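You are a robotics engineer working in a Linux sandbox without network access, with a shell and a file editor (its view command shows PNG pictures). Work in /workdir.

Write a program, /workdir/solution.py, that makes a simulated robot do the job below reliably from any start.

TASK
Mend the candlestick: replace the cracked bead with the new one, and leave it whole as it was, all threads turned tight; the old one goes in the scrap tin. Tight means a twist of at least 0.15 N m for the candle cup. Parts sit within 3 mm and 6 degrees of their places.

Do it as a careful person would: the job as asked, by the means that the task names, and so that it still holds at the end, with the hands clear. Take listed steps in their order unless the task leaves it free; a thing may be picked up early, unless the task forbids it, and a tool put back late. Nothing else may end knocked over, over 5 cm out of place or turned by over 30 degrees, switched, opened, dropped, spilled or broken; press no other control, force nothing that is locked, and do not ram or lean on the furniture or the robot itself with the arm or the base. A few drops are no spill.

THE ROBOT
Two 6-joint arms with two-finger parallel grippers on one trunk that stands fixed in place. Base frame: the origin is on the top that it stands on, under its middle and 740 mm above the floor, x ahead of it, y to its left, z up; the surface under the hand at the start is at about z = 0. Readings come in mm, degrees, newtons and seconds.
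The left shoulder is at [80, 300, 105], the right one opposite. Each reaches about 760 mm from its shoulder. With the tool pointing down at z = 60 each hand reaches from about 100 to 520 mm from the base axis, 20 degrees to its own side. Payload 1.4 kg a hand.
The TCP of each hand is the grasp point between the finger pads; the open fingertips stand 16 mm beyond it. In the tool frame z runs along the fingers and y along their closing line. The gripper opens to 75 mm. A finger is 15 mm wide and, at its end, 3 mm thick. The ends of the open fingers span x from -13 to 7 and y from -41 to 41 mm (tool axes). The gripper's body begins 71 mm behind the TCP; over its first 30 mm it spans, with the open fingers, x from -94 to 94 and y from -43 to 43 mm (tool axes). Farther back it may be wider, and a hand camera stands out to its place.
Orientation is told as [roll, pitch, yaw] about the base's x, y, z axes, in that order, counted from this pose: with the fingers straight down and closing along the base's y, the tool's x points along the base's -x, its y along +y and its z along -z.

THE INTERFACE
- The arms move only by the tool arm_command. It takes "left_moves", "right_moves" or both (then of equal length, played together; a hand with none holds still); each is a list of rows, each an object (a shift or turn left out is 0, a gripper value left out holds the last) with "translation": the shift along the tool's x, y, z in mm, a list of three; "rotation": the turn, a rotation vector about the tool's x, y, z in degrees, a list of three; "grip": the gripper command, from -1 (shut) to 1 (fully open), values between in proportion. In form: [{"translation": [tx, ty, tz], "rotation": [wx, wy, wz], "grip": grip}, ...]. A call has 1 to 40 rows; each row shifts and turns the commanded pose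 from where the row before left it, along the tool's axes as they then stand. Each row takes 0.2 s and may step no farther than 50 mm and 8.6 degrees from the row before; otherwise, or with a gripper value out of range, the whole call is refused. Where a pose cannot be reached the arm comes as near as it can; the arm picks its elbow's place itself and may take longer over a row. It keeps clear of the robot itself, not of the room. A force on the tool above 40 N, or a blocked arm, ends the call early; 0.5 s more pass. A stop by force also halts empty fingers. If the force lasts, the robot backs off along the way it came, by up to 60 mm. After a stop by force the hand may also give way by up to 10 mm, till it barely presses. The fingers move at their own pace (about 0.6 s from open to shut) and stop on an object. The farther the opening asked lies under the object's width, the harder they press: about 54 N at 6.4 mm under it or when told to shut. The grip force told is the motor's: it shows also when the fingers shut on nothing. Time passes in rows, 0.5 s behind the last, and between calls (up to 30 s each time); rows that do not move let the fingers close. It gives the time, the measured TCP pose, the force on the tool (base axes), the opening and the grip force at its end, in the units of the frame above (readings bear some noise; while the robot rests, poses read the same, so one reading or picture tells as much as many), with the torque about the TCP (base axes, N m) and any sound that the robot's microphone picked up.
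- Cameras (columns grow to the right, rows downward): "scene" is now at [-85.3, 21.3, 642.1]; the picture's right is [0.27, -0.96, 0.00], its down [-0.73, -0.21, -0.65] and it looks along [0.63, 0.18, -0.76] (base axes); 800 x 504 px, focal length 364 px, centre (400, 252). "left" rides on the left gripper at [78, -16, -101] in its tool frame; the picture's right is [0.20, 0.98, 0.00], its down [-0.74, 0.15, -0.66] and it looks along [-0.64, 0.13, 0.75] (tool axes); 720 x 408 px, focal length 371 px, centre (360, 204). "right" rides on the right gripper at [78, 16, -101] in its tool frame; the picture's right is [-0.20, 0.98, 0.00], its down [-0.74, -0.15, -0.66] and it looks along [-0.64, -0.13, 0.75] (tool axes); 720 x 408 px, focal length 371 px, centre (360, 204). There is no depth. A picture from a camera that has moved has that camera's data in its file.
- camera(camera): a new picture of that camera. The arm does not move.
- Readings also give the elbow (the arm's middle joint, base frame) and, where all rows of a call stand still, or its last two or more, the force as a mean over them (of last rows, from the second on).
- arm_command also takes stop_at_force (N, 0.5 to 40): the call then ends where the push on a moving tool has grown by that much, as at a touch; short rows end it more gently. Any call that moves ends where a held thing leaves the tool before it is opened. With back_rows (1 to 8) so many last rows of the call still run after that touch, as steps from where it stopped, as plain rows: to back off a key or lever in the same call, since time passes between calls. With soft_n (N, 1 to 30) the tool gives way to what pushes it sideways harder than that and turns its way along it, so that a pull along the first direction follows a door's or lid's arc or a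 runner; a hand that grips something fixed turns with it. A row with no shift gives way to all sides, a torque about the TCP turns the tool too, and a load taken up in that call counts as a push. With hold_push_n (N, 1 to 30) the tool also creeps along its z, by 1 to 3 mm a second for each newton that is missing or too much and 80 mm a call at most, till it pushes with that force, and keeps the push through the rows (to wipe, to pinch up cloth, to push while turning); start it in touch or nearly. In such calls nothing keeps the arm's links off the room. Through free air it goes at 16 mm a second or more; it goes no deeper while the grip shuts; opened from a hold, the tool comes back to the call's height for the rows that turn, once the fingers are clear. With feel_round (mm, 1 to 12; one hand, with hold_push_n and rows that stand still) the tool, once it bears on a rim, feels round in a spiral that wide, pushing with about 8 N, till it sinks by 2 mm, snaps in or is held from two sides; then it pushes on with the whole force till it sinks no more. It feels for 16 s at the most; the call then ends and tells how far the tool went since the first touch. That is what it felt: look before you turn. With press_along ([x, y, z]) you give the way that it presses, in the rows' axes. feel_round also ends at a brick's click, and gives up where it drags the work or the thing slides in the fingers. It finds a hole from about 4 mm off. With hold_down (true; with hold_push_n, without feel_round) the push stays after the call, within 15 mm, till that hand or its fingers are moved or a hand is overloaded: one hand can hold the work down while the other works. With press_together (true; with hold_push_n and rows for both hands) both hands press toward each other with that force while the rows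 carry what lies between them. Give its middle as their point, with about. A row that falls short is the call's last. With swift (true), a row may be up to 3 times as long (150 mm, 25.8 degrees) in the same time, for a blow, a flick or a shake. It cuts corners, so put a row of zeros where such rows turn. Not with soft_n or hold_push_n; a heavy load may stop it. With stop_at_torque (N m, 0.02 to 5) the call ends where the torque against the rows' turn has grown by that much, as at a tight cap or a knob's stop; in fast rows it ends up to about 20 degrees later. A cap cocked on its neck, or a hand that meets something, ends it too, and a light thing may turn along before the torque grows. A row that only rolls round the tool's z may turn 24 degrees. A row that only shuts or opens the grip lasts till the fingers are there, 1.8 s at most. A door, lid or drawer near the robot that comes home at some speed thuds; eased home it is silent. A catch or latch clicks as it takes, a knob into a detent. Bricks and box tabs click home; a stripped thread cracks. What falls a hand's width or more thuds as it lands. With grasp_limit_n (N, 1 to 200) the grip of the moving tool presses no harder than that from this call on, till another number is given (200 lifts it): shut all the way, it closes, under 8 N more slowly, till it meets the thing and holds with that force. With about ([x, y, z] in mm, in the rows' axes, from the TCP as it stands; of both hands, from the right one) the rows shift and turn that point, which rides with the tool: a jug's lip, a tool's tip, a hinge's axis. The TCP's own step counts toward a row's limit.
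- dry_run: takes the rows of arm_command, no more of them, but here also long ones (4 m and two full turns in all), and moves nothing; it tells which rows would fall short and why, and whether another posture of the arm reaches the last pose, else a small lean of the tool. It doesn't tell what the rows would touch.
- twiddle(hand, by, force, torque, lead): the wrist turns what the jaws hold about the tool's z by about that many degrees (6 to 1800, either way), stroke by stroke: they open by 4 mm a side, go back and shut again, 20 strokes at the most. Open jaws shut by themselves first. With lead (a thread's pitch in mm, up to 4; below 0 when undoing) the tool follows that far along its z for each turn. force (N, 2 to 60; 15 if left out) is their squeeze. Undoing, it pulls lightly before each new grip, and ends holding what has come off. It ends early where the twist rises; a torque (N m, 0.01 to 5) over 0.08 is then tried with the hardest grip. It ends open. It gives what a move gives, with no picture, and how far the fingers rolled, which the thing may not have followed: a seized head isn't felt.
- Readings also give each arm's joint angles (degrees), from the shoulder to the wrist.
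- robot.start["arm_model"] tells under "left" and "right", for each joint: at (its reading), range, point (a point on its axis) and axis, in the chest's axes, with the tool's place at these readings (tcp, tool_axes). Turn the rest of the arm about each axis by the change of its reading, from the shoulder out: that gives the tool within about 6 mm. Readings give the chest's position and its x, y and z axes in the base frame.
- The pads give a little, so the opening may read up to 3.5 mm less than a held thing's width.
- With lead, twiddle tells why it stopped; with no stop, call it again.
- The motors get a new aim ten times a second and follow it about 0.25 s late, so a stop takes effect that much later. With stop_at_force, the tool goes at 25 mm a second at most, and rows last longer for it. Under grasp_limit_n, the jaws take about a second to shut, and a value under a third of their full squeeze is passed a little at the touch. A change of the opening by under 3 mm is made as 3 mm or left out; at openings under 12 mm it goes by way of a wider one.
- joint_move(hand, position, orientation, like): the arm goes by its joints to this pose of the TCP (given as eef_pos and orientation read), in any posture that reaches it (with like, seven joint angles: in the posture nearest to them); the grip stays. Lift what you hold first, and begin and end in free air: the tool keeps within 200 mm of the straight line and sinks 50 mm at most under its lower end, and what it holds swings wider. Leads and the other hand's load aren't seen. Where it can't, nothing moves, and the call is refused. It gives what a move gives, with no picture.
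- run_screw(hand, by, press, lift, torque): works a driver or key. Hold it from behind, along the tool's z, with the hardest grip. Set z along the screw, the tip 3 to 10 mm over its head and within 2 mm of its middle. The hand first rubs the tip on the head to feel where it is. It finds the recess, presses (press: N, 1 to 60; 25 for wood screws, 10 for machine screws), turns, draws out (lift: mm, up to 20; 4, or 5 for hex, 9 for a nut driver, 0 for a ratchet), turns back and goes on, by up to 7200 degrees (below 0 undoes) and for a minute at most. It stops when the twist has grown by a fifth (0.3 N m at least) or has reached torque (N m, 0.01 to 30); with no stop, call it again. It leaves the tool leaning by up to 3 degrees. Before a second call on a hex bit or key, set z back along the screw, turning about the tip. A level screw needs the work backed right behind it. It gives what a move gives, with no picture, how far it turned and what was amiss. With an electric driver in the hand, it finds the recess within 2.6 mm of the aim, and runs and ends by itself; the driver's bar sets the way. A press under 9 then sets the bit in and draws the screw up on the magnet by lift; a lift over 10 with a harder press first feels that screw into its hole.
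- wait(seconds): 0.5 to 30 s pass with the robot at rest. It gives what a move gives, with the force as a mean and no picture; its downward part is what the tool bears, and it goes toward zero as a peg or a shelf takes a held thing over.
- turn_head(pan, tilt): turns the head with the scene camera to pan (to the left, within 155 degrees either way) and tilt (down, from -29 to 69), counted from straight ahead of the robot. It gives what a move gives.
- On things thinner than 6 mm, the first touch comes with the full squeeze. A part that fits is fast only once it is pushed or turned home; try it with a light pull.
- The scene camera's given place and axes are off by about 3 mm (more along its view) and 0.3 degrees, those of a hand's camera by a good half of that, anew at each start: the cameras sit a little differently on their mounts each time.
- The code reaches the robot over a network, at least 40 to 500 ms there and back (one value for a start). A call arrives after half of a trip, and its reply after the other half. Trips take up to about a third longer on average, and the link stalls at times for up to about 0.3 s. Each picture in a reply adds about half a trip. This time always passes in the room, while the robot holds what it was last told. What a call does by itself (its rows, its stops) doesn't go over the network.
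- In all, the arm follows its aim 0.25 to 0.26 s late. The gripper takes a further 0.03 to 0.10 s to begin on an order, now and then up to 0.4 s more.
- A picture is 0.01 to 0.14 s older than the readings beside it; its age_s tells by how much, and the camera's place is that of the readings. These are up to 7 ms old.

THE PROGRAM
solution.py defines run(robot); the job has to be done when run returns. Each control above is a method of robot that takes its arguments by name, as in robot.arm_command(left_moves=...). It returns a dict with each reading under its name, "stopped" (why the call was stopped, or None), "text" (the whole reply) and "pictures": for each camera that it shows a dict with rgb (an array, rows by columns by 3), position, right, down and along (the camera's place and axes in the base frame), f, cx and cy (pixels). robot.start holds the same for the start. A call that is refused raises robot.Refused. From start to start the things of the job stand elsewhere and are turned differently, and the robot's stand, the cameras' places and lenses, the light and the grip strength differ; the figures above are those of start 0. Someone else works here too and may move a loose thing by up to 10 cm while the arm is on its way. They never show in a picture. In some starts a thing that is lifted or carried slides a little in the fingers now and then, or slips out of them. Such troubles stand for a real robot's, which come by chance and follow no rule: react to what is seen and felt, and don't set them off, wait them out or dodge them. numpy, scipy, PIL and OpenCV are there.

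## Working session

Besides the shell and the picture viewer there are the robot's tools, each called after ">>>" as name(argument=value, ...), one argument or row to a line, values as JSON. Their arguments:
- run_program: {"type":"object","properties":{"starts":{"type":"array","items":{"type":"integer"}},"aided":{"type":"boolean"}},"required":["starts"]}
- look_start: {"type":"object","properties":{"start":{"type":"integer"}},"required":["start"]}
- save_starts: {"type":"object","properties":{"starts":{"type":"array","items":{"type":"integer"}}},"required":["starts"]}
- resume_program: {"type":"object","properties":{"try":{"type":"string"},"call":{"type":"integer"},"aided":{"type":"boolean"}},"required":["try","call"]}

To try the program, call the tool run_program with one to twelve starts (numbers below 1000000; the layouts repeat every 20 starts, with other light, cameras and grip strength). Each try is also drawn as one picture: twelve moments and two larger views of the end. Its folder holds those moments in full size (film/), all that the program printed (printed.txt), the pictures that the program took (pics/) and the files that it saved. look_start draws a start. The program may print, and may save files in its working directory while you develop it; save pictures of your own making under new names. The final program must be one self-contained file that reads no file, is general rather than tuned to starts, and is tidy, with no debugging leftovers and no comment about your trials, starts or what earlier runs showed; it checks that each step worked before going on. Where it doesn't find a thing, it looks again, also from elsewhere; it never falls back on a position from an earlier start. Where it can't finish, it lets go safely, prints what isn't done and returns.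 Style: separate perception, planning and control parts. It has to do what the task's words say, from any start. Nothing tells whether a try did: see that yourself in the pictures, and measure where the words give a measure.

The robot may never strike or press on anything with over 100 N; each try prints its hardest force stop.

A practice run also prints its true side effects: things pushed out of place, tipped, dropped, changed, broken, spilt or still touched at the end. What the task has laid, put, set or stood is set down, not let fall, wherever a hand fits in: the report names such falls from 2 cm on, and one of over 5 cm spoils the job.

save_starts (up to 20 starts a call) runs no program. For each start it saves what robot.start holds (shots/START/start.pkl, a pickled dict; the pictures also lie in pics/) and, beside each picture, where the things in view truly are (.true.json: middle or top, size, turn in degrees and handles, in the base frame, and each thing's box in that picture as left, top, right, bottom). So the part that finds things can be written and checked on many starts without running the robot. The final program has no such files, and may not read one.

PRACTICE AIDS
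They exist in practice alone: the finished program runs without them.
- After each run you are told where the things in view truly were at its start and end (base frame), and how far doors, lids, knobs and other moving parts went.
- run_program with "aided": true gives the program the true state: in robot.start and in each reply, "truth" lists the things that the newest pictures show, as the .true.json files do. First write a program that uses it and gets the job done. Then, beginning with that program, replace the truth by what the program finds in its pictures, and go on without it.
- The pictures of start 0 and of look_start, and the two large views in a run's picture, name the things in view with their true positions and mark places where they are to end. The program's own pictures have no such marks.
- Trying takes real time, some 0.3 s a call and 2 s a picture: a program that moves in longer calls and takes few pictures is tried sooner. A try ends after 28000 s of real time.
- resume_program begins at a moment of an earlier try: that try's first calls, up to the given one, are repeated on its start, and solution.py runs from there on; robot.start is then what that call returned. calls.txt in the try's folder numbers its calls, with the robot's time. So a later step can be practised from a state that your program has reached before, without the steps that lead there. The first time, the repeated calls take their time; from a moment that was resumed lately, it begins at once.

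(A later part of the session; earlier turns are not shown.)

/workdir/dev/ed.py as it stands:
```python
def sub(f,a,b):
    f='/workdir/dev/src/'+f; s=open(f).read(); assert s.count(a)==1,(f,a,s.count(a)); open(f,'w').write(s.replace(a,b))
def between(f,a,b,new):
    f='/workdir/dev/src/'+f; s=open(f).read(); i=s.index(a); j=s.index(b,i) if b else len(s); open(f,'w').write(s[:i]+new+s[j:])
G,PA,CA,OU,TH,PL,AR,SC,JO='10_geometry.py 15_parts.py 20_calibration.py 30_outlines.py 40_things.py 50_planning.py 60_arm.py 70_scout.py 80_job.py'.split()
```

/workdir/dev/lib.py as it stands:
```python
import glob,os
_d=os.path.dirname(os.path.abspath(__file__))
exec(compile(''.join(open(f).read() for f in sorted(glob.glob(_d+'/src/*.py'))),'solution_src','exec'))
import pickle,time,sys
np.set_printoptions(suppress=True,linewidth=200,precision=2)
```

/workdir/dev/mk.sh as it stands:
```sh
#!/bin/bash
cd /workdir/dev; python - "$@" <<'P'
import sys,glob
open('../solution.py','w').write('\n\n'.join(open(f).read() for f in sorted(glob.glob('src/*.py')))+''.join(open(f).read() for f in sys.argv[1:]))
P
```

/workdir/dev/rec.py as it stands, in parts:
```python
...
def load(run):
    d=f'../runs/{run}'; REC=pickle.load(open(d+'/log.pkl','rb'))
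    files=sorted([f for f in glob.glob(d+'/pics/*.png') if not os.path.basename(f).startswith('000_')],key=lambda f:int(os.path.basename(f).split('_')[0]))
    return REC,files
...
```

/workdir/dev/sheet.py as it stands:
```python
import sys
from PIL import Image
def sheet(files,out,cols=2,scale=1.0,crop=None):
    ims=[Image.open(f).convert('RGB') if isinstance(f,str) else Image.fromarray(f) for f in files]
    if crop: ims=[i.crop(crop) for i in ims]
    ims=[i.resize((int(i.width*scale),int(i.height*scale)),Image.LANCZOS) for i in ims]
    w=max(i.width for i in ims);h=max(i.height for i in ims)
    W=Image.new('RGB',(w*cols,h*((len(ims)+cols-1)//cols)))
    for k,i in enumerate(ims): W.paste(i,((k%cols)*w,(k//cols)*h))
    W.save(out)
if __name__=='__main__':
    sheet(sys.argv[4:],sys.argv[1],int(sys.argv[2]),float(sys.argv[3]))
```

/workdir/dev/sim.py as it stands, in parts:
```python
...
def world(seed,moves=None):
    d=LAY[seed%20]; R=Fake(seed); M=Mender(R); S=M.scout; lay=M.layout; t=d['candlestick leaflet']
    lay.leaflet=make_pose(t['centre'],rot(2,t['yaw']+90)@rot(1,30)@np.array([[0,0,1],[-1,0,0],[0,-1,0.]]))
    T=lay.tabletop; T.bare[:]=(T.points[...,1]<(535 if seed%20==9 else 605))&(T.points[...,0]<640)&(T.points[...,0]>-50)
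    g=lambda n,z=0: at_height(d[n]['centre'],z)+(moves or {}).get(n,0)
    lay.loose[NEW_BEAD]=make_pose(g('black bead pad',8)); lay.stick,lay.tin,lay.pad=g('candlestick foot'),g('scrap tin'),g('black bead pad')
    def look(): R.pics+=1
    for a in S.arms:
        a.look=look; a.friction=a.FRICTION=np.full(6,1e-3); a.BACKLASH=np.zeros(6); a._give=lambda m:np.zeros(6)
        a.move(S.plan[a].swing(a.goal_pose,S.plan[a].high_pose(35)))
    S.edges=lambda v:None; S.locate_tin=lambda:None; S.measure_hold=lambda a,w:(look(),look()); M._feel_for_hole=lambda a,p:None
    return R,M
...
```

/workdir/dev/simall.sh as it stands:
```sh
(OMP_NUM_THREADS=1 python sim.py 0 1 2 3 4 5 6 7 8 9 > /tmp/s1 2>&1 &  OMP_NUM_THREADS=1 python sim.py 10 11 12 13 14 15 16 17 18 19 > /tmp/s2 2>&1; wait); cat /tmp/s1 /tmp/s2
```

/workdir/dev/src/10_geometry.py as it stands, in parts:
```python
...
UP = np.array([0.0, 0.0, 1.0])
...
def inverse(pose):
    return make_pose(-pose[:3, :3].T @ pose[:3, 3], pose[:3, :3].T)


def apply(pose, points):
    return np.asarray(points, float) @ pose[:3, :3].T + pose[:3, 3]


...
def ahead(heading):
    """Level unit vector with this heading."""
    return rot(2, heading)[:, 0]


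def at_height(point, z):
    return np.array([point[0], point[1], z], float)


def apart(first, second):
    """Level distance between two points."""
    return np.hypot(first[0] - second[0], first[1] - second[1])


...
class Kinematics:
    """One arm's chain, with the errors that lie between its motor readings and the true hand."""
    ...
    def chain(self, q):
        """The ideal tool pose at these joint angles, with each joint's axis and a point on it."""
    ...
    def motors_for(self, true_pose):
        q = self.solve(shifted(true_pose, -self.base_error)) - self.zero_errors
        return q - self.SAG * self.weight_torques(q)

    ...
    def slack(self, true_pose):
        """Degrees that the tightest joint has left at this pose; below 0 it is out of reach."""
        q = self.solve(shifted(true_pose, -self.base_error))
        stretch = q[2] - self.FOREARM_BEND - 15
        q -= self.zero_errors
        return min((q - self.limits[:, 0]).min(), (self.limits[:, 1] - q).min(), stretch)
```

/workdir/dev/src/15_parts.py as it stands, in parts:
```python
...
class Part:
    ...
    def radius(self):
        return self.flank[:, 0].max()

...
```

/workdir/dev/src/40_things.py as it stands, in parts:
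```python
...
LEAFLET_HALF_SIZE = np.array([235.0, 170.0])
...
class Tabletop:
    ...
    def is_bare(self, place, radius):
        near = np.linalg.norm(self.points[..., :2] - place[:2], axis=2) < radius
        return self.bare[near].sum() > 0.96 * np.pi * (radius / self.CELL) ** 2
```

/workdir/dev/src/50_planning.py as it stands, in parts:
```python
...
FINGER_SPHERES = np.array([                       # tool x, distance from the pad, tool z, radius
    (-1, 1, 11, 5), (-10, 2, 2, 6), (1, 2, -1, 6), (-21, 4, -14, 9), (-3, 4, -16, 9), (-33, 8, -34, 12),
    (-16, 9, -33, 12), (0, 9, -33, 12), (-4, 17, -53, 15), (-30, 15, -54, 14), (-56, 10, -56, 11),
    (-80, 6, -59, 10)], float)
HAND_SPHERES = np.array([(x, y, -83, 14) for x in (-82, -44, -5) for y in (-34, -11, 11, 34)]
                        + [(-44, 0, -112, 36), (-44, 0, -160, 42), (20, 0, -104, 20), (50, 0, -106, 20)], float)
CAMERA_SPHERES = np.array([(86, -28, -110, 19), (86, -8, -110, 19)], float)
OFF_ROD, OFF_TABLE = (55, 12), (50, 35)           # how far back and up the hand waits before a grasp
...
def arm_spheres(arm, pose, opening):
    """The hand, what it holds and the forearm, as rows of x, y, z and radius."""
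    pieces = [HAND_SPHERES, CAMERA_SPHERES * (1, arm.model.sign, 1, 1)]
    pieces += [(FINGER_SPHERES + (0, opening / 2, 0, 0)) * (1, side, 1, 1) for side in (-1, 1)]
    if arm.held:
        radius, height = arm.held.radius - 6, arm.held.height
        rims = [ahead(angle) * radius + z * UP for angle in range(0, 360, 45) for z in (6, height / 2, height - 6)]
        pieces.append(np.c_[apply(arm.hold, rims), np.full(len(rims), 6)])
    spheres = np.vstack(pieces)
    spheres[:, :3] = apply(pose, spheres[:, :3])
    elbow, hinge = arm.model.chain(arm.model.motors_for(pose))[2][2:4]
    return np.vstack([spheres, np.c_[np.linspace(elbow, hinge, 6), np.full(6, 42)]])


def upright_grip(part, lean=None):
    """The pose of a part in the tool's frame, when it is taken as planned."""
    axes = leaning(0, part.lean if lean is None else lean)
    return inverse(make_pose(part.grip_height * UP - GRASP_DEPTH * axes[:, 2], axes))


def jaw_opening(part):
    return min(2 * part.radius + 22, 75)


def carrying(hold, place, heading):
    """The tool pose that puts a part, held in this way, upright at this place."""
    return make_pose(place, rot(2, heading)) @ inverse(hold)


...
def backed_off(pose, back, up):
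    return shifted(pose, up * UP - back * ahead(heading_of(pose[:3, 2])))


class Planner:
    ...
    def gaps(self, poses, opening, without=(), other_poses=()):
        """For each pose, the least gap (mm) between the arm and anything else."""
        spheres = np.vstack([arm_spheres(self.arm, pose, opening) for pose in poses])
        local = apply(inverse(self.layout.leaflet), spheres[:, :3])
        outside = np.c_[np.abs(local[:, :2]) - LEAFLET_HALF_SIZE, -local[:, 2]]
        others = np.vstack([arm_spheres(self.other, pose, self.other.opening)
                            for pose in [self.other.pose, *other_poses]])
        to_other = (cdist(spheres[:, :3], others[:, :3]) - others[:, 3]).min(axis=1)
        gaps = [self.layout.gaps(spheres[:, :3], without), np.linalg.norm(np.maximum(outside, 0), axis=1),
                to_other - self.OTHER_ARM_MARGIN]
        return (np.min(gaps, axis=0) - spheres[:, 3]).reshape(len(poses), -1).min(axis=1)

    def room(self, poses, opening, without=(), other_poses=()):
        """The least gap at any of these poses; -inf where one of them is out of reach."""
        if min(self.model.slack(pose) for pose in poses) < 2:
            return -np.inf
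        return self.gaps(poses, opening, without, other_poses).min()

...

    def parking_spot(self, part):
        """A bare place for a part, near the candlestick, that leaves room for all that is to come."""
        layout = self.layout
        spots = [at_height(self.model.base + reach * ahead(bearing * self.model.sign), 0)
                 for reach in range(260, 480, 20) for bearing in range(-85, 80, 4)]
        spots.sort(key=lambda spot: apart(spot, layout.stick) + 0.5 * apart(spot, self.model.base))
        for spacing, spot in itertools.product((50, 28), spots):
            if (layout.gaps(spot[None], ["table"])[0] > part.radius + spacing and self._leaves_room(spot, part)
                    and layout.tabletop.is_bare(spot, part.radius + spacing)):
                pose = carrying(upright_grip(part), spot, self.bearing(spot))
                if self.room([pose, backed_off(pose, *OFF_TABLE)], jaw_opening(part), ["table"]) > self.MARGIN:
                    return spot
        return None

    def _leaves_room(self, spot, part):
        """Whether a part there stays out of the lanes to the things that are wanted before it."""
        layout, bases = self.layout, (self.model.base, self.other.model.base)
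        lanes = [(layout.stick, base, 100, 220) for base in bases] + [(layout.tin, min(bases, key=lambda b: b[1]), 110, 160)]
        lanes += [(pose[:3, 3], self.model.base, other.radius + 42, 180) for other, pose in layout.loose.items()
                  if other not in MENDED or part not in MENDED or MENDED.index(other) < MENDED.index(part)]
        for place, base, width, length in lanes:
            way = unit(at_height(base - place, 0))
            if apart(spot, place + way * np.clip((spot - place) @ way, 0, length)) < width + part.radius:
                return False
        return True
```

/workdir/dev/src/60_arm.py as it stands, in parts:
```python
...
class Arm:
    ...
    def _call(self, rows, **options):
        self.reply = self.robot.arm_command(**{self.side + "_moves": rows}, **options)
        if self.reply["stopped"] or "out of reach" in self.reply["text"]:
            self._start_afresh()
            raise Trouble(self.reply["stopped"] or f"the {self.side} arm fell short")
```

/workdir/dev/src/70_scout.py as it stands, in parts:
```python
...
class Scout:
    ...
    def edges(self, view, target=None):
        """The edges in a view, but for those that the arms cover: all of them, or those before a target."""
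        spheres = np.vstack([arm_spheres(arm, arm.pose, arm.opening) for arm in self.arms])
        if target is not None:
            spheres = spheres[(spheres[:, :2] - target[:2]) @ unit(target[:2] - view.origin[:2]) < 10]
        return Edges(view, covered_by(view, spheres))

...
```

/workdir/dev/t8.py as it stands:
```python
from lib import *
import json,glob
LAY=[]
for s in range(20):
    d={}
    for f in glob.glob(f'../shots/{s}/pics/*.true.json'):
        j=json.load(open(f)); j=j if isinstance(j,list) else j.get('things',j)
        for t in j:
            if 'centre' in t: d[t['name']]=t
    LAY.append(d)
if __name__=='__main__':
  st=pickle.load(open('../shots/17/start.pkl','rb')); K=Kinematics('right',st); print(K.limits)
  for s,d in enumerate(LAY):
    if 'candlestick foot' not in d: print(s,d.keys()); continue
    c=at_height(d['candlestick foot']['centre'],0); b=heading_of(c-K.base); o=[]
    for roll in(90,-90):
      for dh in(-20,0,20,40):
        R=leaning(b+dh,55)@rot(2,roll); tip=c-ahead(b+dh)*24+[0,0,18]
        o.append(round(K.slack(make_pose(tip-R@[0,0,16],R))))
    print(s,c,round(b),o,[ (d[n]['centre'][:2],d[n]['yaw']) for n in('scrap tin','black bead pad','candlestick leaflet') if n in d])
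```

```bash
cd /workdir/dev; cat > t22.py <<'E'
from rec import *
import re
REC,_=load('029_start3'); 
class A: pass
K={s:Kinematics(s,REC['start']) for s in('left','right')}
def parts(side,q,op=75):
    k=K[side]; T,ax,pts=k.chain(q)
    hand=np.vstack([HAND_SPHERES]+[(FINGER_SPHERES+(0,op/2,0,0))*(1,s,1,1) for s in(-1,1)]); cam=CAMERA_SPHERES*(1,k.sign,1,1)
    w=lambda s: np.c_[apply(T,s[:,:3]),s[:,3]]
    return w(hand),w(cam),pts
def seg(sp,a,b):
    t=np.clip((sp[:,:3]-a)@(b-a)/((b-a)@(b-a)),0,1); return (np.linalg.norm(sp[:,:3]-a-t[:,None]*(b-a),axis=1)-sp[:,3]).min()
def feats(side,q):
    h,c,pts=parts(side,q); fore=np.c_[np.linspace(pts[2],pts[3],6),np.zeros(6)]; wr=np.c_[np.linspace(pts[3],pts[4],3),np.zeros(3)]
    return [seg(s,*g) for s in(h,c) for g in((pts[1],pts[2]),(at_height(pts[0],0),pts[0]),(np.zeros(3),650*UP))]+[seg(s,np.zeros(3),650*UP) for s in(fore,wr)]
bad=[];good=[]
for side,qs,text in REC['probe']:
    m=re.search(r'fall short: row ([\d, ]+) \(row (\d+): ([^;]*);',text)
    if not m: good+=[feats(side,q) for q in qs[10:]]; continue
    first=int(m.group(1).split(',')[0]); good+=[feats(side,q) for q in qs[:first-1][5:]]
    bad.append((side,first,m.group(3),np.round(feats(side,qs[first-1])),qs[first-1].round()))
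print('hand: upper base trunk | cam: upper base trunk | fore trunk, wrist trunk')
for b in sorted(bad,key=lambda b:b[3][3]): print(b[0][0],b[1],b[2][-12:],b[3],b[4])
g=np.array(good); print(np.percentile(g,[0,.5,2,5],axis=0))
E
python t22.py
```

```text
hand: upper base trunk | cam: upper base trunk | fore trunk, wrist trunk
r 16 robot's body [ 39.  58. 318.  19.  53. 284. 143. 393.] [-82. -44. 141.  68.  70.   0.]
r 39 robot's body [ 51.  76. 220.  24.  62. 257. 296. 386.] [ -5. -16. 140.  68.  33. -16.]
r 12 robot's body [ 61.  85. 358.  25.  65. 316. 213. 461.] [-88. -26. 134.  70.  68. -23.]
r 22 robot's body [ 55.  89. 262.  27.  82. 259. 278. 380.] [-13. -32. 133.  76.  56. -12.]
l 12 robot's body [ 67.  86. 295.  30.  49. 290. 304. 326.] [  4. -46. 148.  37.  80. -11.]
l 9 robot's body [ 61.  81. 315.  30.  49. 276. 306. 344.] [  8. -27. 147.  39. 108.   7.]
r 20 robot's body [ 55.  69. 222.  30.  65. 323. 305. 306.] [  7. -62. 135.  81.  68. -40.]
r 30 robot's body [ 71.  84. 308.  31.  44. 319. 254. 339.] [-23. -51. 137.  60.  66. -32.]
r 23 robot's body [ 58.  73. 262.  31.  55. 250. 306. 307.] [ 11. -57. 135.  67.  94.   5.]
r 22 robot's body [ 70.  82. 207.  32.  53. 297. 306. 306.] [  8. -60. 132.  73.  52. -38.]
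r 28 robot's body [ 76.  91. 347.  32.  47. 328. 191. 341.] [-41. -55. 142.  47.  58. -25.]
r 31 robot's body [ 73.  88. 221.  33.  58. 283. 292. 292.] [ 29. -45. 134.  64.  82. -16.]
l 11 robot's body [ 66.  87. 185.  34.  63. 243. 233. 225.] [ 58. -35. 133.  67. 110.   9.]
l 27 robot's body [ 78.  95. 374.  34.  50. 346. 136. 366.] [-64. -50. 141.  50.  56. -32.]
l 10 robot's body [ 56.  76. 293.  34.  49. 253. 306. 340.] [ 14. -19. 148.  42. 112.  18.]
l 31 robot's body [ 44.  62. 173.  34.  53. 196. 280. 235.] [ 79. -62. 149.  50. 134.  35.]
l 24 robot's body [ 61.  76. 268.  35.  49. 237. 302. 302.] [ 21. -51. 143.  48. 100.  13.]
l 27 robot's body [ 73.  92. 397.  35.  51. 357. 185. 407.] [-55. -38. 151.  37.  72. -29.]
l 19 robot's body [ 79.  96. 366.  35.  53. 337. 285. 387.] [-10. -26. 143.  43. 126.  -7.]
r 16 robot's body [ 76.  90. 370.  35.  48. 330. 154. 368.] [-57. -49. 138.  55.  69. -27.]
l 27 robot's body [ 67.  83. 349.  36.  45. 345. 289. 370.] [ -8. -27. 155.  30. 128. -17.]
l 11 robot's body [ 80.  99. 308.  36.  55. 325. 303. 347.] [  3. -33. 145.  41.  82. -25.]
l 12 robot's body [ 54.  73. 229.  36.  53. 215. 283. 281.] [ 35. -45. 151.  38.  99.  16.]
l 33 robot's body [ 76.  91. 275.  36.  53. 314. 307. 331.] [  9. -37. 137.  59.  80. -27.]
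l 16 robot's body [ 81. 100. 221.  37.  57. 275. 288. 288.] [ 31. -35. 144.  39.  80. -19.]
l 36 robot's body [ 64.  80.  90.  37.  53. 219. 268. 213.] [ 97. -58. 144.  45. 107.  15.]
r 17 robot's body [ 70.  85. 332.  37.  52. 320. 201. 319.] [-38. -63. 144.  41.  96.   3.]
r 19 robot's body [ 71.  85. 186.  37.  49. 240. 292. 270.] [ 44. -59. 141.  47.  87.  -2.]
l 35 robot's body [ 32.  42. 269.  38.  47. 242. 306. 309.] [  9. -59. 141.  88. 135.  75.]
l 12 robot's body [ 65.  85. 298.  38.  52. 299. 296. 328.] [ -3. -52. 156.  28.  69. -15.]
l 12 robot's body [ 59.  79. 262.  39.  56. 231. 299. 299.] [ 24. -44. 151.  36.  98.  13.]
l 23 robot's body [ 75.  93. 371.  39.  57. 330. 219. 387.] [-36. -40. 143.  42.  87.  -5.]
l 27 robot's body [ 76.  96. 202.  39.  59. 271. 296. 296.] [ 26. -51. 151.  32.  60. -23.]
l 27 robot's body [ 26.  42. 244.  39.  46. 205. 293. 290.] [ 30. -55. 153.  54. 108.  33.]
l 18 robot's body [ 58.  73. 311.  39.  46. 348. 247. 357.] [-25. -47. 145.  61.  69. -48.]
l 10 robot's body [ 72.  92. 339.  40.  60. 299. 286. 353.] [ -9. -41. 148.  35.  89.  -1.]
l 16 robot's body [ 68.  87. 339.  40.  60. 317. 254. 336.] [-23. -57. 152.  30.  80.  -5.]
l 11 robot's body [ 76.  95. 359.  40.  59. 318. 270. 386.] [-17. -31. 144.  39.  88.  -7.]
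r 29 robot's body [ 72.  85. 162.  40.  52. 229. 286. 251.] [ 58. -58. 140.  48.  95.   4.]
l 20 robot's body [ 78.  97. 206.  41.  61. 248. 274. 273.] [ 38. -33. 146.  36.  86.  -8.]
l 37 robot's body [ 75.  95. 144.  41.  60. 212. 223. 214.] [ 58. -27. 142.  42.  90.   1.]
l 28 robot's body [ 76.  88. 252.  42.  56. 271. 306. 307.] [ 12. -56. 135.  58.  81.  -9.]
l 38 robot's body [ 71.  88. 117.  44.  56. 280. 209. 197.] [ 70. -32. 149.  49.  77. -44.]
l 22 robot's body [ 60.  80. 262.  45.  59. 246. 299. 299.] [ 24. -56. 158.  27.  99.   7.]
l 18 robot's body [ 41.  54. 345.  52.  57. 336. 172. 413.] [-87. -36. 152.  66.  49. -79.]
l 38 robot's body [ 36.  43. 243.  52.  55. 202. 299. 293.] [ 30. -61. 145.  75. 115.  48.]
l 35 robot's body [ 41.  56. 296.  56.  74. 345. 255. 351.] [-22. -47. 138.  76.  75. -50.]
l 12 robot's body [ 59.  73. 259.  56.  64. 216. 303. 330.] [ 20.  -8. 148.  47. 111.  34.]
l 11 robot's body [ 46.  61. 357.  56.  66. 341. 169. 420.] [-82. -37. 144.  68.  60. -67.]
l 40 robot's body [ 46.  62. 111.  59.  70. 269. 239. 216.] [122. -49. 148.  60. 114.  48.]
r 24 robot's body [ 42.  49. 222.  62.  69. 211. 294. 279.] [ 51. -61. 141.  80. 113.  50.]
l 15 robot's body [ 89. 108. 409.  63.  73. 372. 171. 397.] [-59. -40. 157.  19.  72. -16.]
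l 9 robot's body [ 85.  96. 232.  72.  77. 196. 271. 274.] [ 39.  -7. 148.  35. 109.  26.]
l 26 robot's body [ 72.  91. 202.  73.  82. 195. 269. 242.] [ 55. -54. 159.  26. 127.  25.]
l 17 robot's body [ 48.  63. 141.  82.  93. 175. 230. 214.] [ 78. -45. 152.  58. 111.  58.]
l 30 robot's body [129. 150.  19.  84. 106. 184.  99.  82.] [ 97. -13. 129.  50. 112. -16.]
l 37 robot's body [ 46.  64. 201. 117. 119. 368. 304. 271.] [ 59. -71. 152.  60. 101. -72.]
l 36 robot's body [163. 182.  -2. 121. 140. 145. 154. 117.] [ 85. -23. 131.  32.  73. -18.]
l 37 robot's body [156. 175.  -1. 124. 143. 131. 183. 125.] [ 93. -34. 136.  24.  87.  -2.]
l 39 robot's body [176. 317. -40. 154. 292.  77.  29.   1.] [102.   8.  65.  83.  99.  20.]
l 35 robot's body [174. 193.  -6. 160. 178. 118. 116.  82.] [102. -18. 122.  49. 114.  38.]
l 34 robot's body [210. 232.  26. 168. 188. 134. 102. 101.] [ 82.   2. 120.  35.  77. -30.]
l 39 robot's body [193. 218.  -4. 172. 194.  80.  78.  54.] [ 93.  -8. 116.  46. 103.  25.]
l 38 robot's body [192. 212.  19. 179. 193.  78. 147. 101.] [ 86. -15. 148. -11.  93.   2.]
l 35 robot's body [218. 250.  -1. 210. 240.  58.  41.  40.] [ 94.   5. 109.  53. 100.  44.]
l 25 robot's body [226. 246.  39. 219. 238.  15.  94.  78.] [ 87.  -4. 125.  27. 125.  42.]
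r 40 robot's body [246. 275.  26. 237. 262. -10.  79.  79.] [ 86.   5. 110.  41. 113.  41.]
[[ 17.19  31.27 -31.72  21.41  35.6   -4.44  30.1    8.93]
 [ 31.56  43.51   6.54  31.14  48.13  42.17  88.45  78.72]
 [ 46.67  61.1   34.8   38.62  56.21  71.78 120.23 111.96]
 [ 60.59  77.54  65.08  44.87  61.91 112.25 150.18 144.79]]
```

```bash
cd /workdir/dev; cat >> t22.py <<'E'
print('-----')
def f2(side,q):
    h,c,pts=parts(side,q); wr=np.c_[np.linspace(pts[3],pts[4],3),np.zeros(3)]
    a=at_height(pts[0],40)
    return [min(seg(s,pts[1],pts[2]),seg(s,a,pts[0])-15) for s in(h[:16],h[16:20],h[20:],c,wr)]+[q[2]]
B=[];G=[]
for side,qs,text in REC['probe']:
    m=re.search(r'fall short: row ([\d, ]+) \(row (\d+): ([^;]*); short by ([\d.]+)',text)
    if not m: G+=[f2(side,q) for q in qs[10:]]; continue
    first=int(m.group(1).split(',')[0]); G+=[f2(side,q) for q in qs[:first-1][5:]]
    f=feats(side,qs[first-1])
    if min(f[2],f[5])>45: B.append(f2(side,qs[first-1])+[first,float(m.group(4))])
B=np.array(B);G=np.array(G)
print('body, housing, fingers, cam, wrist, elbow, row, short');print(B[B[:,3]>40].round()); print(np.percentile(G,[0,.5,2,5,10,90,98],axis=0))
E
python t22.py | sed -n '/-----/,$p'
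```

```text
-----
body, housing, fingers, cam, wrist, elbow, row, short
[[ 73. 147. 132.  41. 200. 135.  28.   4.]
 [ 78. 188. 154.  41. 185. 146.  20.   5.]
 [ 55.  87.  46. 104. 119. 152.  37.   3.]
 [ 75. 182. 155.  41. 191. 142.  37.   5.]
 [ 65.  53.  41.  56. 168. 138.  35.   3.]
 [ 58. 134.  88.  49. 160. 148.  12.   5.]
 [ 71. 110.  82.  41. 156. 149.  38.   5.]
 [ 72. 193. 159.  40. 179. 148.  10.   4.]
 [ 41.  78.  39.  42. 124. 152.  18.   3.]
 [ 72. 202. 128.  67. 135. 159.  26.   4.]
 [ 60. 194. 143.  44. 142. 158.  22.   3.]
 [ 58.  77.  46.  51. 152. 144.  11.   3.]
 [ 89. 205. 158.  58. 152. 157.  15.   3.]
 [ 48. 141.  48.  78. 131. 152.  17.   6.]
 [ 81. 176. 125.  62. 177. 148.   9.  21.]
 [ 68. 193. 152.  40. 160. 152.  16.   3.]
 [ 28.  94.  38.  40. 140. 145.  38.   3.]
 [ 46. 138.  58.  55. 143. 148.  40.   5.]
 [ 42.  50.  34.  54. 152. 141.  24.   3.]]
[[ 16.27  51.95  22.96  20.6   79.96  54.96]
 [ 30.42  72.2   35.36  30.44 111.79  74.28]
 [ 47.63  88.57  50.25  36.73 136.58  86.36]
 [ 63.09 111.71  72.02  43.79 154.73  98.76]
 [ 75.69 133.09  94.64  49.47 170.14 107.47]
 [201.65 299.15 256.62 169.61 251.21 147.19]
 [225.97 328.93 284.13 211.86 252.24 153.41]]
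```

```bash
cd /workdir/dev; cat > /tmp/e.py <<'E'
from ed import *
sub(PL,'''    """The hand, what it holds and the forearm, as rows of x, y, z and radius."""''','''    """The hand with what it holds, the forearm and the upper arm, each as rows of x, y, z and radius."""''')
sub(PL,'''    spheres = np.vstack(pieces)
    spheres[:, :3] = apply(pose, spheres[:, :3])
    elbow, hinge = arm.model.chain(arm.model.motors_for(pose))[2][2:4]
    return np.vstack([spheres, np.c_[np.linspace(elbow, hinge, 6), np.full(6, 42)]])
''','''    hand = np.vstack(pieces)
    hand[:, :3] = apply(pose, hand[:, :3])
    shoulder, elbow, hinge = arm.model.chain(arm.model.motors_for(pose))[2][1:4]
    return (hand, np.c_[np.linspace(elbow, hinge, 6), np.full(6, 42)],
            np.c_[np.linspace(shoulder, elbow, 12), np.full(12, 37)])


def sphere_gaps(spheres, others):
    """How far each of the spheres is from the nearest of the others."""
    return (cdist(spheres[:, :3], others[:, :3]) - others[:, 3]).min(axis=1) - spheres[:, 3]
''')
between(PL,'''        spheres = np.vstack([arm_spheres(self.arm, pose, opening) for pose in poses])''','''    def room(''','''        arms = [arm_spheres(self.arm, pose, opening) for pose in poses]
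        spheres = np.vstack([piece for hand, forearm, _ in arms for piece in (hand, forearm)])
        local = apply(inverse(self.layout.leaflet), spheres[:, :3])
        outside = np.c_[np.abs(local[:, :2]) - LEAFLET_HALF_SIZE, -local[:, 2]]
        others = np.vstack([piece for pose in [self.other.pose, *other_poses]
                            for piece in arm_spheres(self.other, pose, self.other.opening)])
        gaps = np.min([self.layout.gaps(spheres[:, :3], without) - spheres[:, 3],
                       np.linalg.norm(np.maximum(outside, 0), axis=1) - spheres[:, 3],
                       sphere_gaps(spheres, others) - self.OTHER_ARM_MARGIN], axis=0)
        to_itself = [sphere_gaps(hand, upper_arm).min() for hand, _, upper_arm in arms]
        return np.minimum(gaps.reshape(len(poses), -1).min(axis=1), to_itself)

''')
sub(SC,"np.vstack([arm_spheres(arm, arm.pose, arm.opening) for arm in self.arms])","np.vstack([piece for arm in self.arms for piece in arm_spheres(arm, arm.pose, arm.opening)])")
sub(G,'''        stretch = q[2] - self.FOREARM_BEND - 15
        q -= self.zero_errors
        return min((q - self.limits[:, 0]).min(), (self.limits[:, 1] - q).min(), stretch)''','''        stretch, fold = q[2] - self.FOREARM_BEND - 15, 155 - q[2]
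        q -= self.zero_errors
        return min((q - self.limits[:, 0]).min(), (self.limits[:, 1] - q).min(), stretch, fold)''')
sub(AR,'''        if self.reply["stopped"] or "out of reach" in self.reply["text"]:
''','''        miss = np.linalg.norm(self.reply[self.side + "_eef_pos"] - self.aim[:3, 3])
        if self.reply["stopped"] or ("out of reach" in self.reply["text"] and miss > 12):
''')
E
PYTHONPATH=. python /tmp/e.py; sed -i 's/S.edges=lambda v:None/S.edges=lambda *v:None/' sim.py; bash simall.sh
```

```text
0 [310. 150.] ok 347 3095 52 [('stroke', 100), 112, 107, 112, 112, 112, 112, 112, ('stroke', 100)] slowest (0.3, 2, (35, 'take_from_rod')) legs 2 gap (22, '_hold_foot') 9
1 [226. -52.] ok 358 3109 52 [('stroke', 100), 111, 111, 111, 111, 111, 111, 111, ('stroke', 100)] slowest (0.6, 2, (26, 'thread_on')) legs 2 gap (22, '_hold_foot') 13
2 [193. 152.] ok 371 3403 56 [('stroke', 100), 227, 112, 112, 112, 107, 107, 122, ('stroke', 100)] slowest (0.9, 3, (40, 'take_from_rod')) legs 3 gap (20, 'take_from_table') 14
3 [127. 107.] ok 371 3461 53 [('stroke', 100), 257, 142, 142, 142, 147, 147, 212, ('stroke', 100)] slowest (0.7, 2, (28, 'take_from_rod')) legs 3 gap (20, 'thread_on') 13
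4 [243.  39.] ok 351 3088 52 [('stroke', 100), 127, 107, 107, 107, 107, 107, 107, ('stroke', 100)] slowest (0.4, 2, (23, 'thread_on')) legs 2 gap (22, '_hold_foot') 10
5 [313. 192.] FAIL there is no place to put the lower collar threaded 1 park 141 1160 14 [('stroke', 100)] slowest (0.3, 2, (35, 'take_from_rod')) legs 2 gap (22, '_hold_foot') 6
6 [342. 126.] ok 344 3085 52 [('stroke', 100), 103, 108, 108, 108, 108, 108, 108, ('stroke', 100)] slowest (0.3, 2, (27, 'thread_on')) legs 2 gap (20, 'take_from_table') 8
7 [318. 116.] ok 343 3083 52 [('stroke', 100), 104, 104, 104, 104, 104, 104, 104, ('stroke', 100)] slowest (0.2, 2, (45, 'park')) legs 2 gap (21, 'thread_on') 8
8 [206. 147.] ok 347 3191 52 [('stroke', 100), 223, 108, 108, 148, 103, 103, 118, ('stroke', 100)] slowest (0.5, 2, (29, 'take_from_rod')) legs 2 gap (21, 'thread_on') 7
9 [168.  94.] ok 352 3269 52 [('stroke', 100), 242, 117, 117, 132, 132, 147, 147, ('stroke', 100)] slowest (0.5, 3, (42, 'take_from_rod')) legs 3 gap (20, '_look_at') 7
10 [179.  68.] ok 367 3311 56 [('stroke', 100), 225, 225, 120, 120, 135, 135, 135, ('stroke', 100)] slowest (0.5, 2, (27, 'take_from_rod')) legs 2 gap (21, 'take_from_table') 11
11 [202.  73.] ok 351 3200 52 [('stroke', 100), 217, 217, 112, 112, 127, 127, 127, ('stroke', 100)] slowest (0.3, 2, (45, 'park')) legs 2 gap (20, '_look_at') 10
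12 [235.  59.] ok 364 3167 55 [('stroke', 100), 138, 103, 108, 108, 108, 108, 108, ('stroke', 100)] slowest (0.3, 2, (25, 'thread_on')) legs 2 gap (15, 'take_from_table') 11
13 [342. 137.] ok 348 3070 52 [('stroke', 100), 112, 107, 107, 107, 107, 107, 107, ('stroke', 100)] slowest (0.3, 2, (23, 'thread_on')) legs 2 gap (22, '_hold_foot') 9
14 [294. 161.] ok 368 3250 56 [('stroke', 100), 104, 104, 109, 109, 104, 104, 104, ('stroke', 100)] slowest (0.5, 3, (41, 'take_from_table')) legs 3 gap (17, 'take_from_table') 11
15 [179.   0.] ok 388 3054 52 [('stroke', 80), 142, 127, 127, 127, 127, 127, 127, ('stroke', 80)] slowest (0.7, 2, (28, 'thread_on')) legs 2 gap (15, 'take_from_table') 11
16 [384. 106.] ok 345 3057 52 [('stroke', 100), 112, 112, 112, 112, 112, 112, 112, ('stroke', 100)] slowest (0.2, 2, (58, '_look_at')) legs 2 gap (22, '_hold_foot') 8
17 [280.  71.] ok 342 3044 52 [('stroke', 100), 125, 105, 105, 105, 105, 105, 105, ('stroke', 100)] slowest (0.2, 2, (45, 'park')) legs 2 gap (18, 'take_from_table') 8
18 [390.  93.] ok 344 3056 52 [('stroke', 100), 112, 112, 112, 112, 112, 112, 112, ('stroke', 100)] slowest (0.3, 2, (45, 'park')) legs 2 gap (22, '_hold_foot') 8
19 [322.  50.] FAIL there is no place to put the new bead threaded 0 park 165 1447 20 [('stroke', 100)] slowest (0.3, 2, (45, 'park')) legs 2 gap (21, '_look_at') 7
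```

```bash
cd /workdir/dev; cat > /tmp/e.py <<'E'
from ed import *
between(PL,'''    def parking_spot(self, part):''','''    def _leaves_room''','''    def parking_spot(self, part):
        """A bare place for a part, near the candlestick, that leaves room for all that is to come."""
        layout = self.layout
        spots = [at_height(self.model.base + reach * ahead(bearing * self.model.sign), 0)
                 for reach in range(240, 500, 15) for bearing in range(-85, 95, 3)]
        spots.sort(key=lambda spot: apart(spot, layout.stick) + 0.5 * apart(spot, self.model.base))
        for (spacing, room, lanes), spot in itertools.product([(50, 15, 1), (28, 10, 1), (24, 9, 0.75)], spots):
            if (layout.gaps(spot[None], ["table"])[0] > part.radius + spacing and self._leaves_room(spot, part, lanes)
                    and layout.tabletop.is_bare(spot, part.radius + spacing)):
                pose = carrying(upright_grip(part), spot, self.bearing(spot))
                if self.room([pose, backed_off(pose, *OFF_TABLE)], jaw_opening(part), ["table"]) > room:
                    return spot
        return None

''')
sub(PL,"def _leaves_room(self, spot, part):","def _leaves_room(self, spot, part, share):")
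sub(PL,"< width + part.radius:","< share * width + part.radius:")
E
PYTHONPATH=. python /tmp/e.py; bash simall.sh | cut -c1-200; python -c "
from sheet import sheet
sheet([f'/tmp/lay{i}.png' for i in range(20)],'/tmp/a.png',4)"
```

```text
0 [310. 150.] ok 350 3121 52 [('stroke', 100), 112, 107, 112, 112, 112, 112, 112, ('stroke', 100)] slowest (0.9, 3, (38, 'take_from_rod')) legs 3 gap (22, '_hold_foot') 13
1 [226. -52.] ok 358 3066 52 [('stroke', 100), 111, 111, 111, 111, 111, 111, 111, ('stroke', 100)] slowest (0.7, 2, (26, 'thread_on')) legs 2 gap (22, '_hold_foot') 15
2 [193. 152.] ok 373 3425 56 [('stroke', 100), 227, 112, 112, 112, 107, 107, 122, ('stroke', 100)] slowest (0.5, 2, (41, 'take_from_rod')) legs 3 gap (17, 'take_from_table') 13
3 [127. 107.] ok 371 3471 53 [('stroke', 100), 257, 142, 141, 142, 147, 147, 212, ('stroke', 100)] slowest (0.6, 3, (40, 'take_from_rod')) legs 3 gap (20, 'thread_on') 11
4 [243.  39.] ok 353 3064 52 [('stroke', 100), 127, 107, 107, 107, 107, 107, 107, ('stroke', 100)] slowest (0.5, 2, (23, 'thread_on')) legs 2 gap (19, 'take_from_table') 10
5 [313. 192.] ok 349 3153 52 [('stroke', 100), 106, 111, 111, 106, 106, 106, 106, ('stroke', 100)] slowest (0.4, 2, (29, 'take_from_table')) legs 2 gap (22, '_hold_foot') 14
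6 [342. 126.] ok 344 3072 52 [('stroke', 100), 103, 108, 108, 108, 108, 108, 108, ('stroke', 100)] slowest (0.3, 2, (27, 'thread_on')) legs 2 gap (16, 'park') 9
7 [318. 116.] ok 350 3085 52 [('stroke', 100), 104, 104, 104, 104, 104, 104, 104, ('stroke', 100)] slowest (0.4, 3, (41, 'take_from_rod')) legs 3 gap (21, 'thread_on') 11
8 [206. 147.] ok 346 3185 52 [('stroke', 100), 223, 108, 108, 148, 103, 103, 118, ('stroke', 100)] slowest (0.5, 2, (26, 'take_from_table')) legs 2 gap (21, 'thread_on') 10
9 [168.  94.] ok 358 3259 52 [('stroke', 100), 242, 117, 117, 132, 132, 147, 147, ('stroke', 100)] slowest (1.2, 3, (42, 'take_from_rod')) legs 3 gap (20, '_look_at') 14
10 [179.  68.] ok 369 3338 56 [('stroke', 100), 225, 225, 120, 120, 135, 135, 135, ('stroke', 100)] slowest (0.4, 3, (38, 'take_from_rod')) legs 3 gap (22, '_hold_foot') 14
11 [202.  73.] ok 357 3203 52 [('stroke', 100), 217, 217, 112, 112, 127, 127, 127, ('stroke', 100)] slowest (0.3, 2, (41, 'take_from_rod')) legs 2 gap (18, 'take_from_table') 11
12 [235.  59.] ok 360 3155 55 [('stroke', 100), 138, 103, 108, 108, 108, 108, 108, ('stroke', 100)] slowest (0.3, 2, (42, 'take_from_rod')) legs 2 gap (20, 'take_from_table') 12
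13 [342. 137.] ok 351 3065 52 [('stroke', 100), 112, 107, 107, 107, 107, 107, 107, ('stroke', 100)] slowest (0.3, 3, (47, 'take_from_rod')) legs 3 gap (22, '_hold_foot') 10
14 [294. 161.] ok 370 3240 56 [('stroke', 100), 104, 104, 109, 109, 104, 104, 104, ('stroke', 100)] slowest (0.6, 3, (34, 'take_from_rod')) legs 3 gap (21, '_look_at') 10
15 [179.   0.] ok 389 3067 52 [('stroke', 80), 142, 127, 127, 127, 127, 127, 127, ('stroke', 80)] slowest (0.7, 2, (27, 'thread_on')) legs 2 gap (21, 'take_from_table') 13
16 [384. 106.] ok 352 3060 52 [('stroke', 100), 112, 112, 112, 112, 112, 112, 112, ('stroke', 100)] slowest (0.2, 2, (45, 'park')) legs 2 gap (22, '_hold_foot') 9
17 [280.  71.] ok 348 3036 52 [('stroke', 100), 125, 105, 105, 105, 105, 105, 105, ('stroke', 100)] slowest (0.4, 2, (39, 'take_from_rod')) legs 2 gap (18, 'take_from_table') 11
18 [390.  93.] ok 347 3056 52 [('stroke', 100), 112, 112, 112, 112, 112, 112, 112, ('stroke', 100)] slowest (0.2, 2, (45, 'park')) legs 2 gap (22, '_hold_foot') 9
19 [322.  50.] ok 357 3225 56 [('stroke', 100), 107, 107, 107, 107, 107, 107, 107, ('stroke', 100)] slowest (0.4, 2, (23, 'thread_on')) legs 2 gap (21, '_look_at') 11
```

View /tmp/a.png

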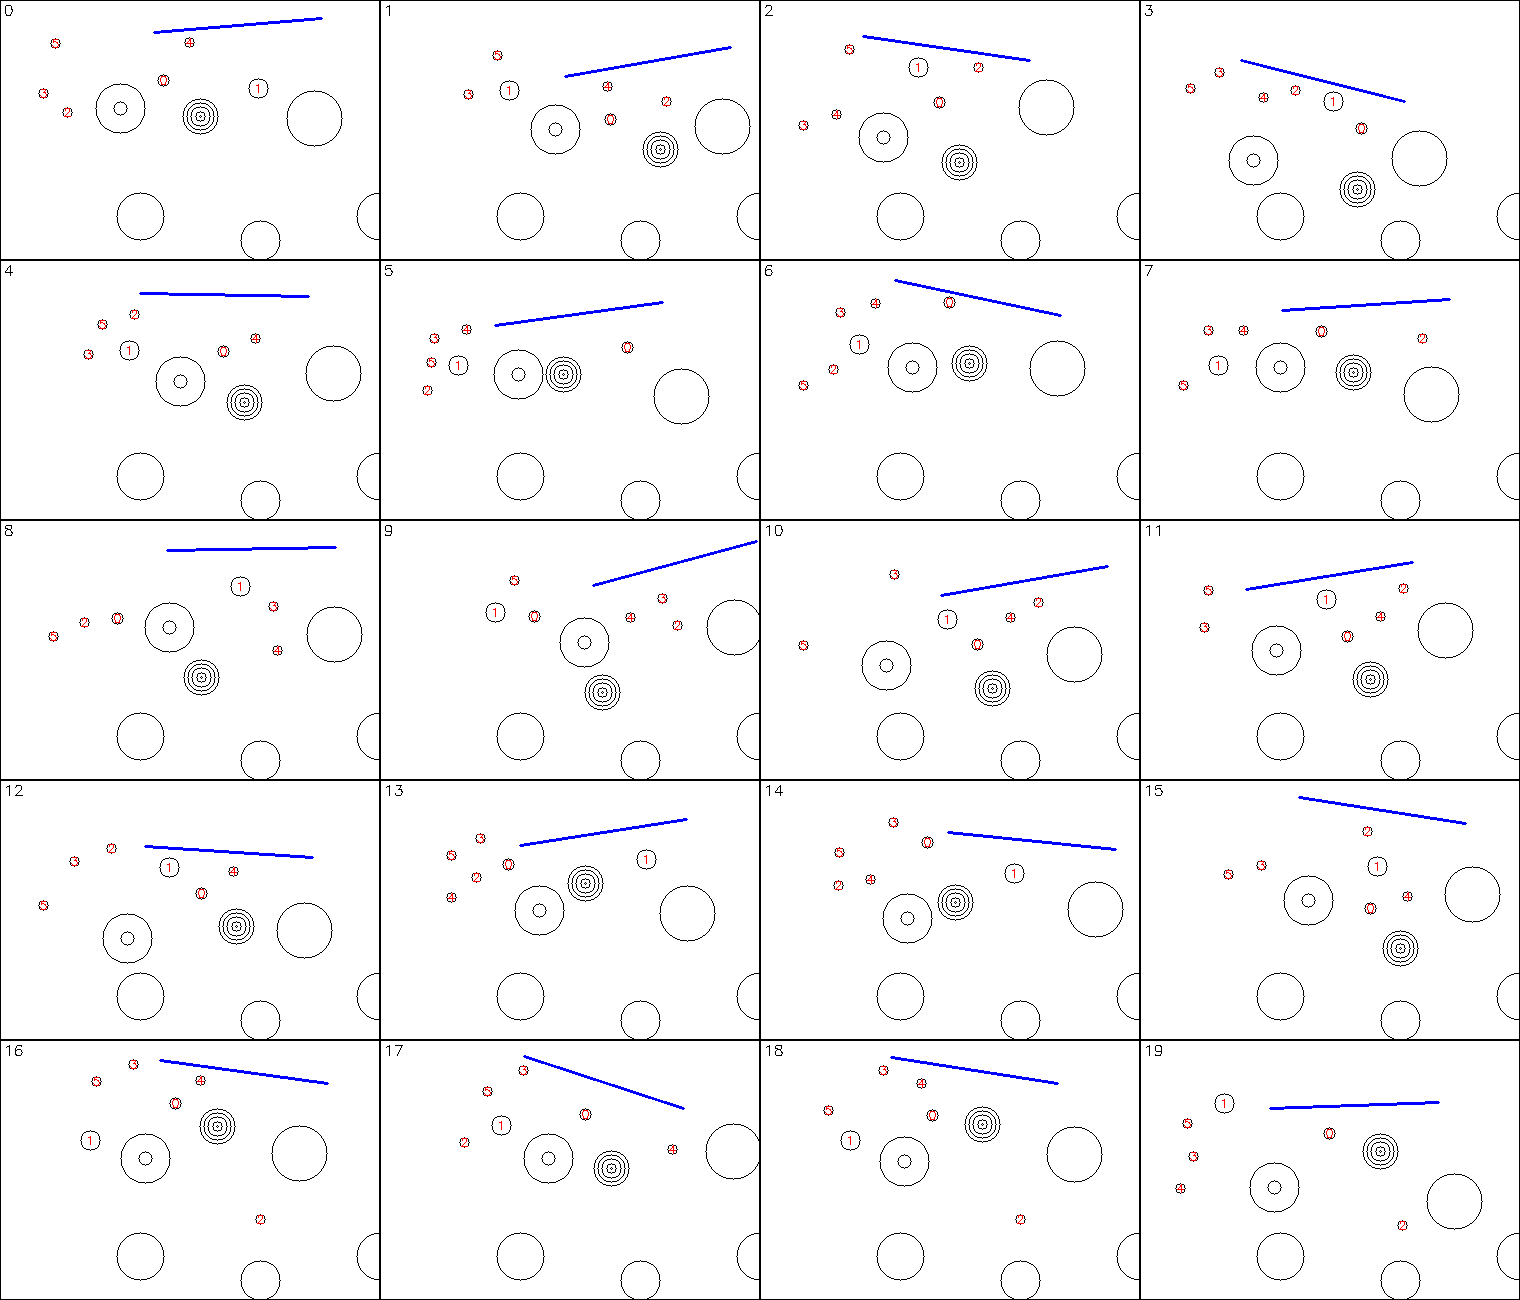

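```bash
cd /workdir/dev; ./mk.sh exp/harness.py
```

```text
(no output)
```

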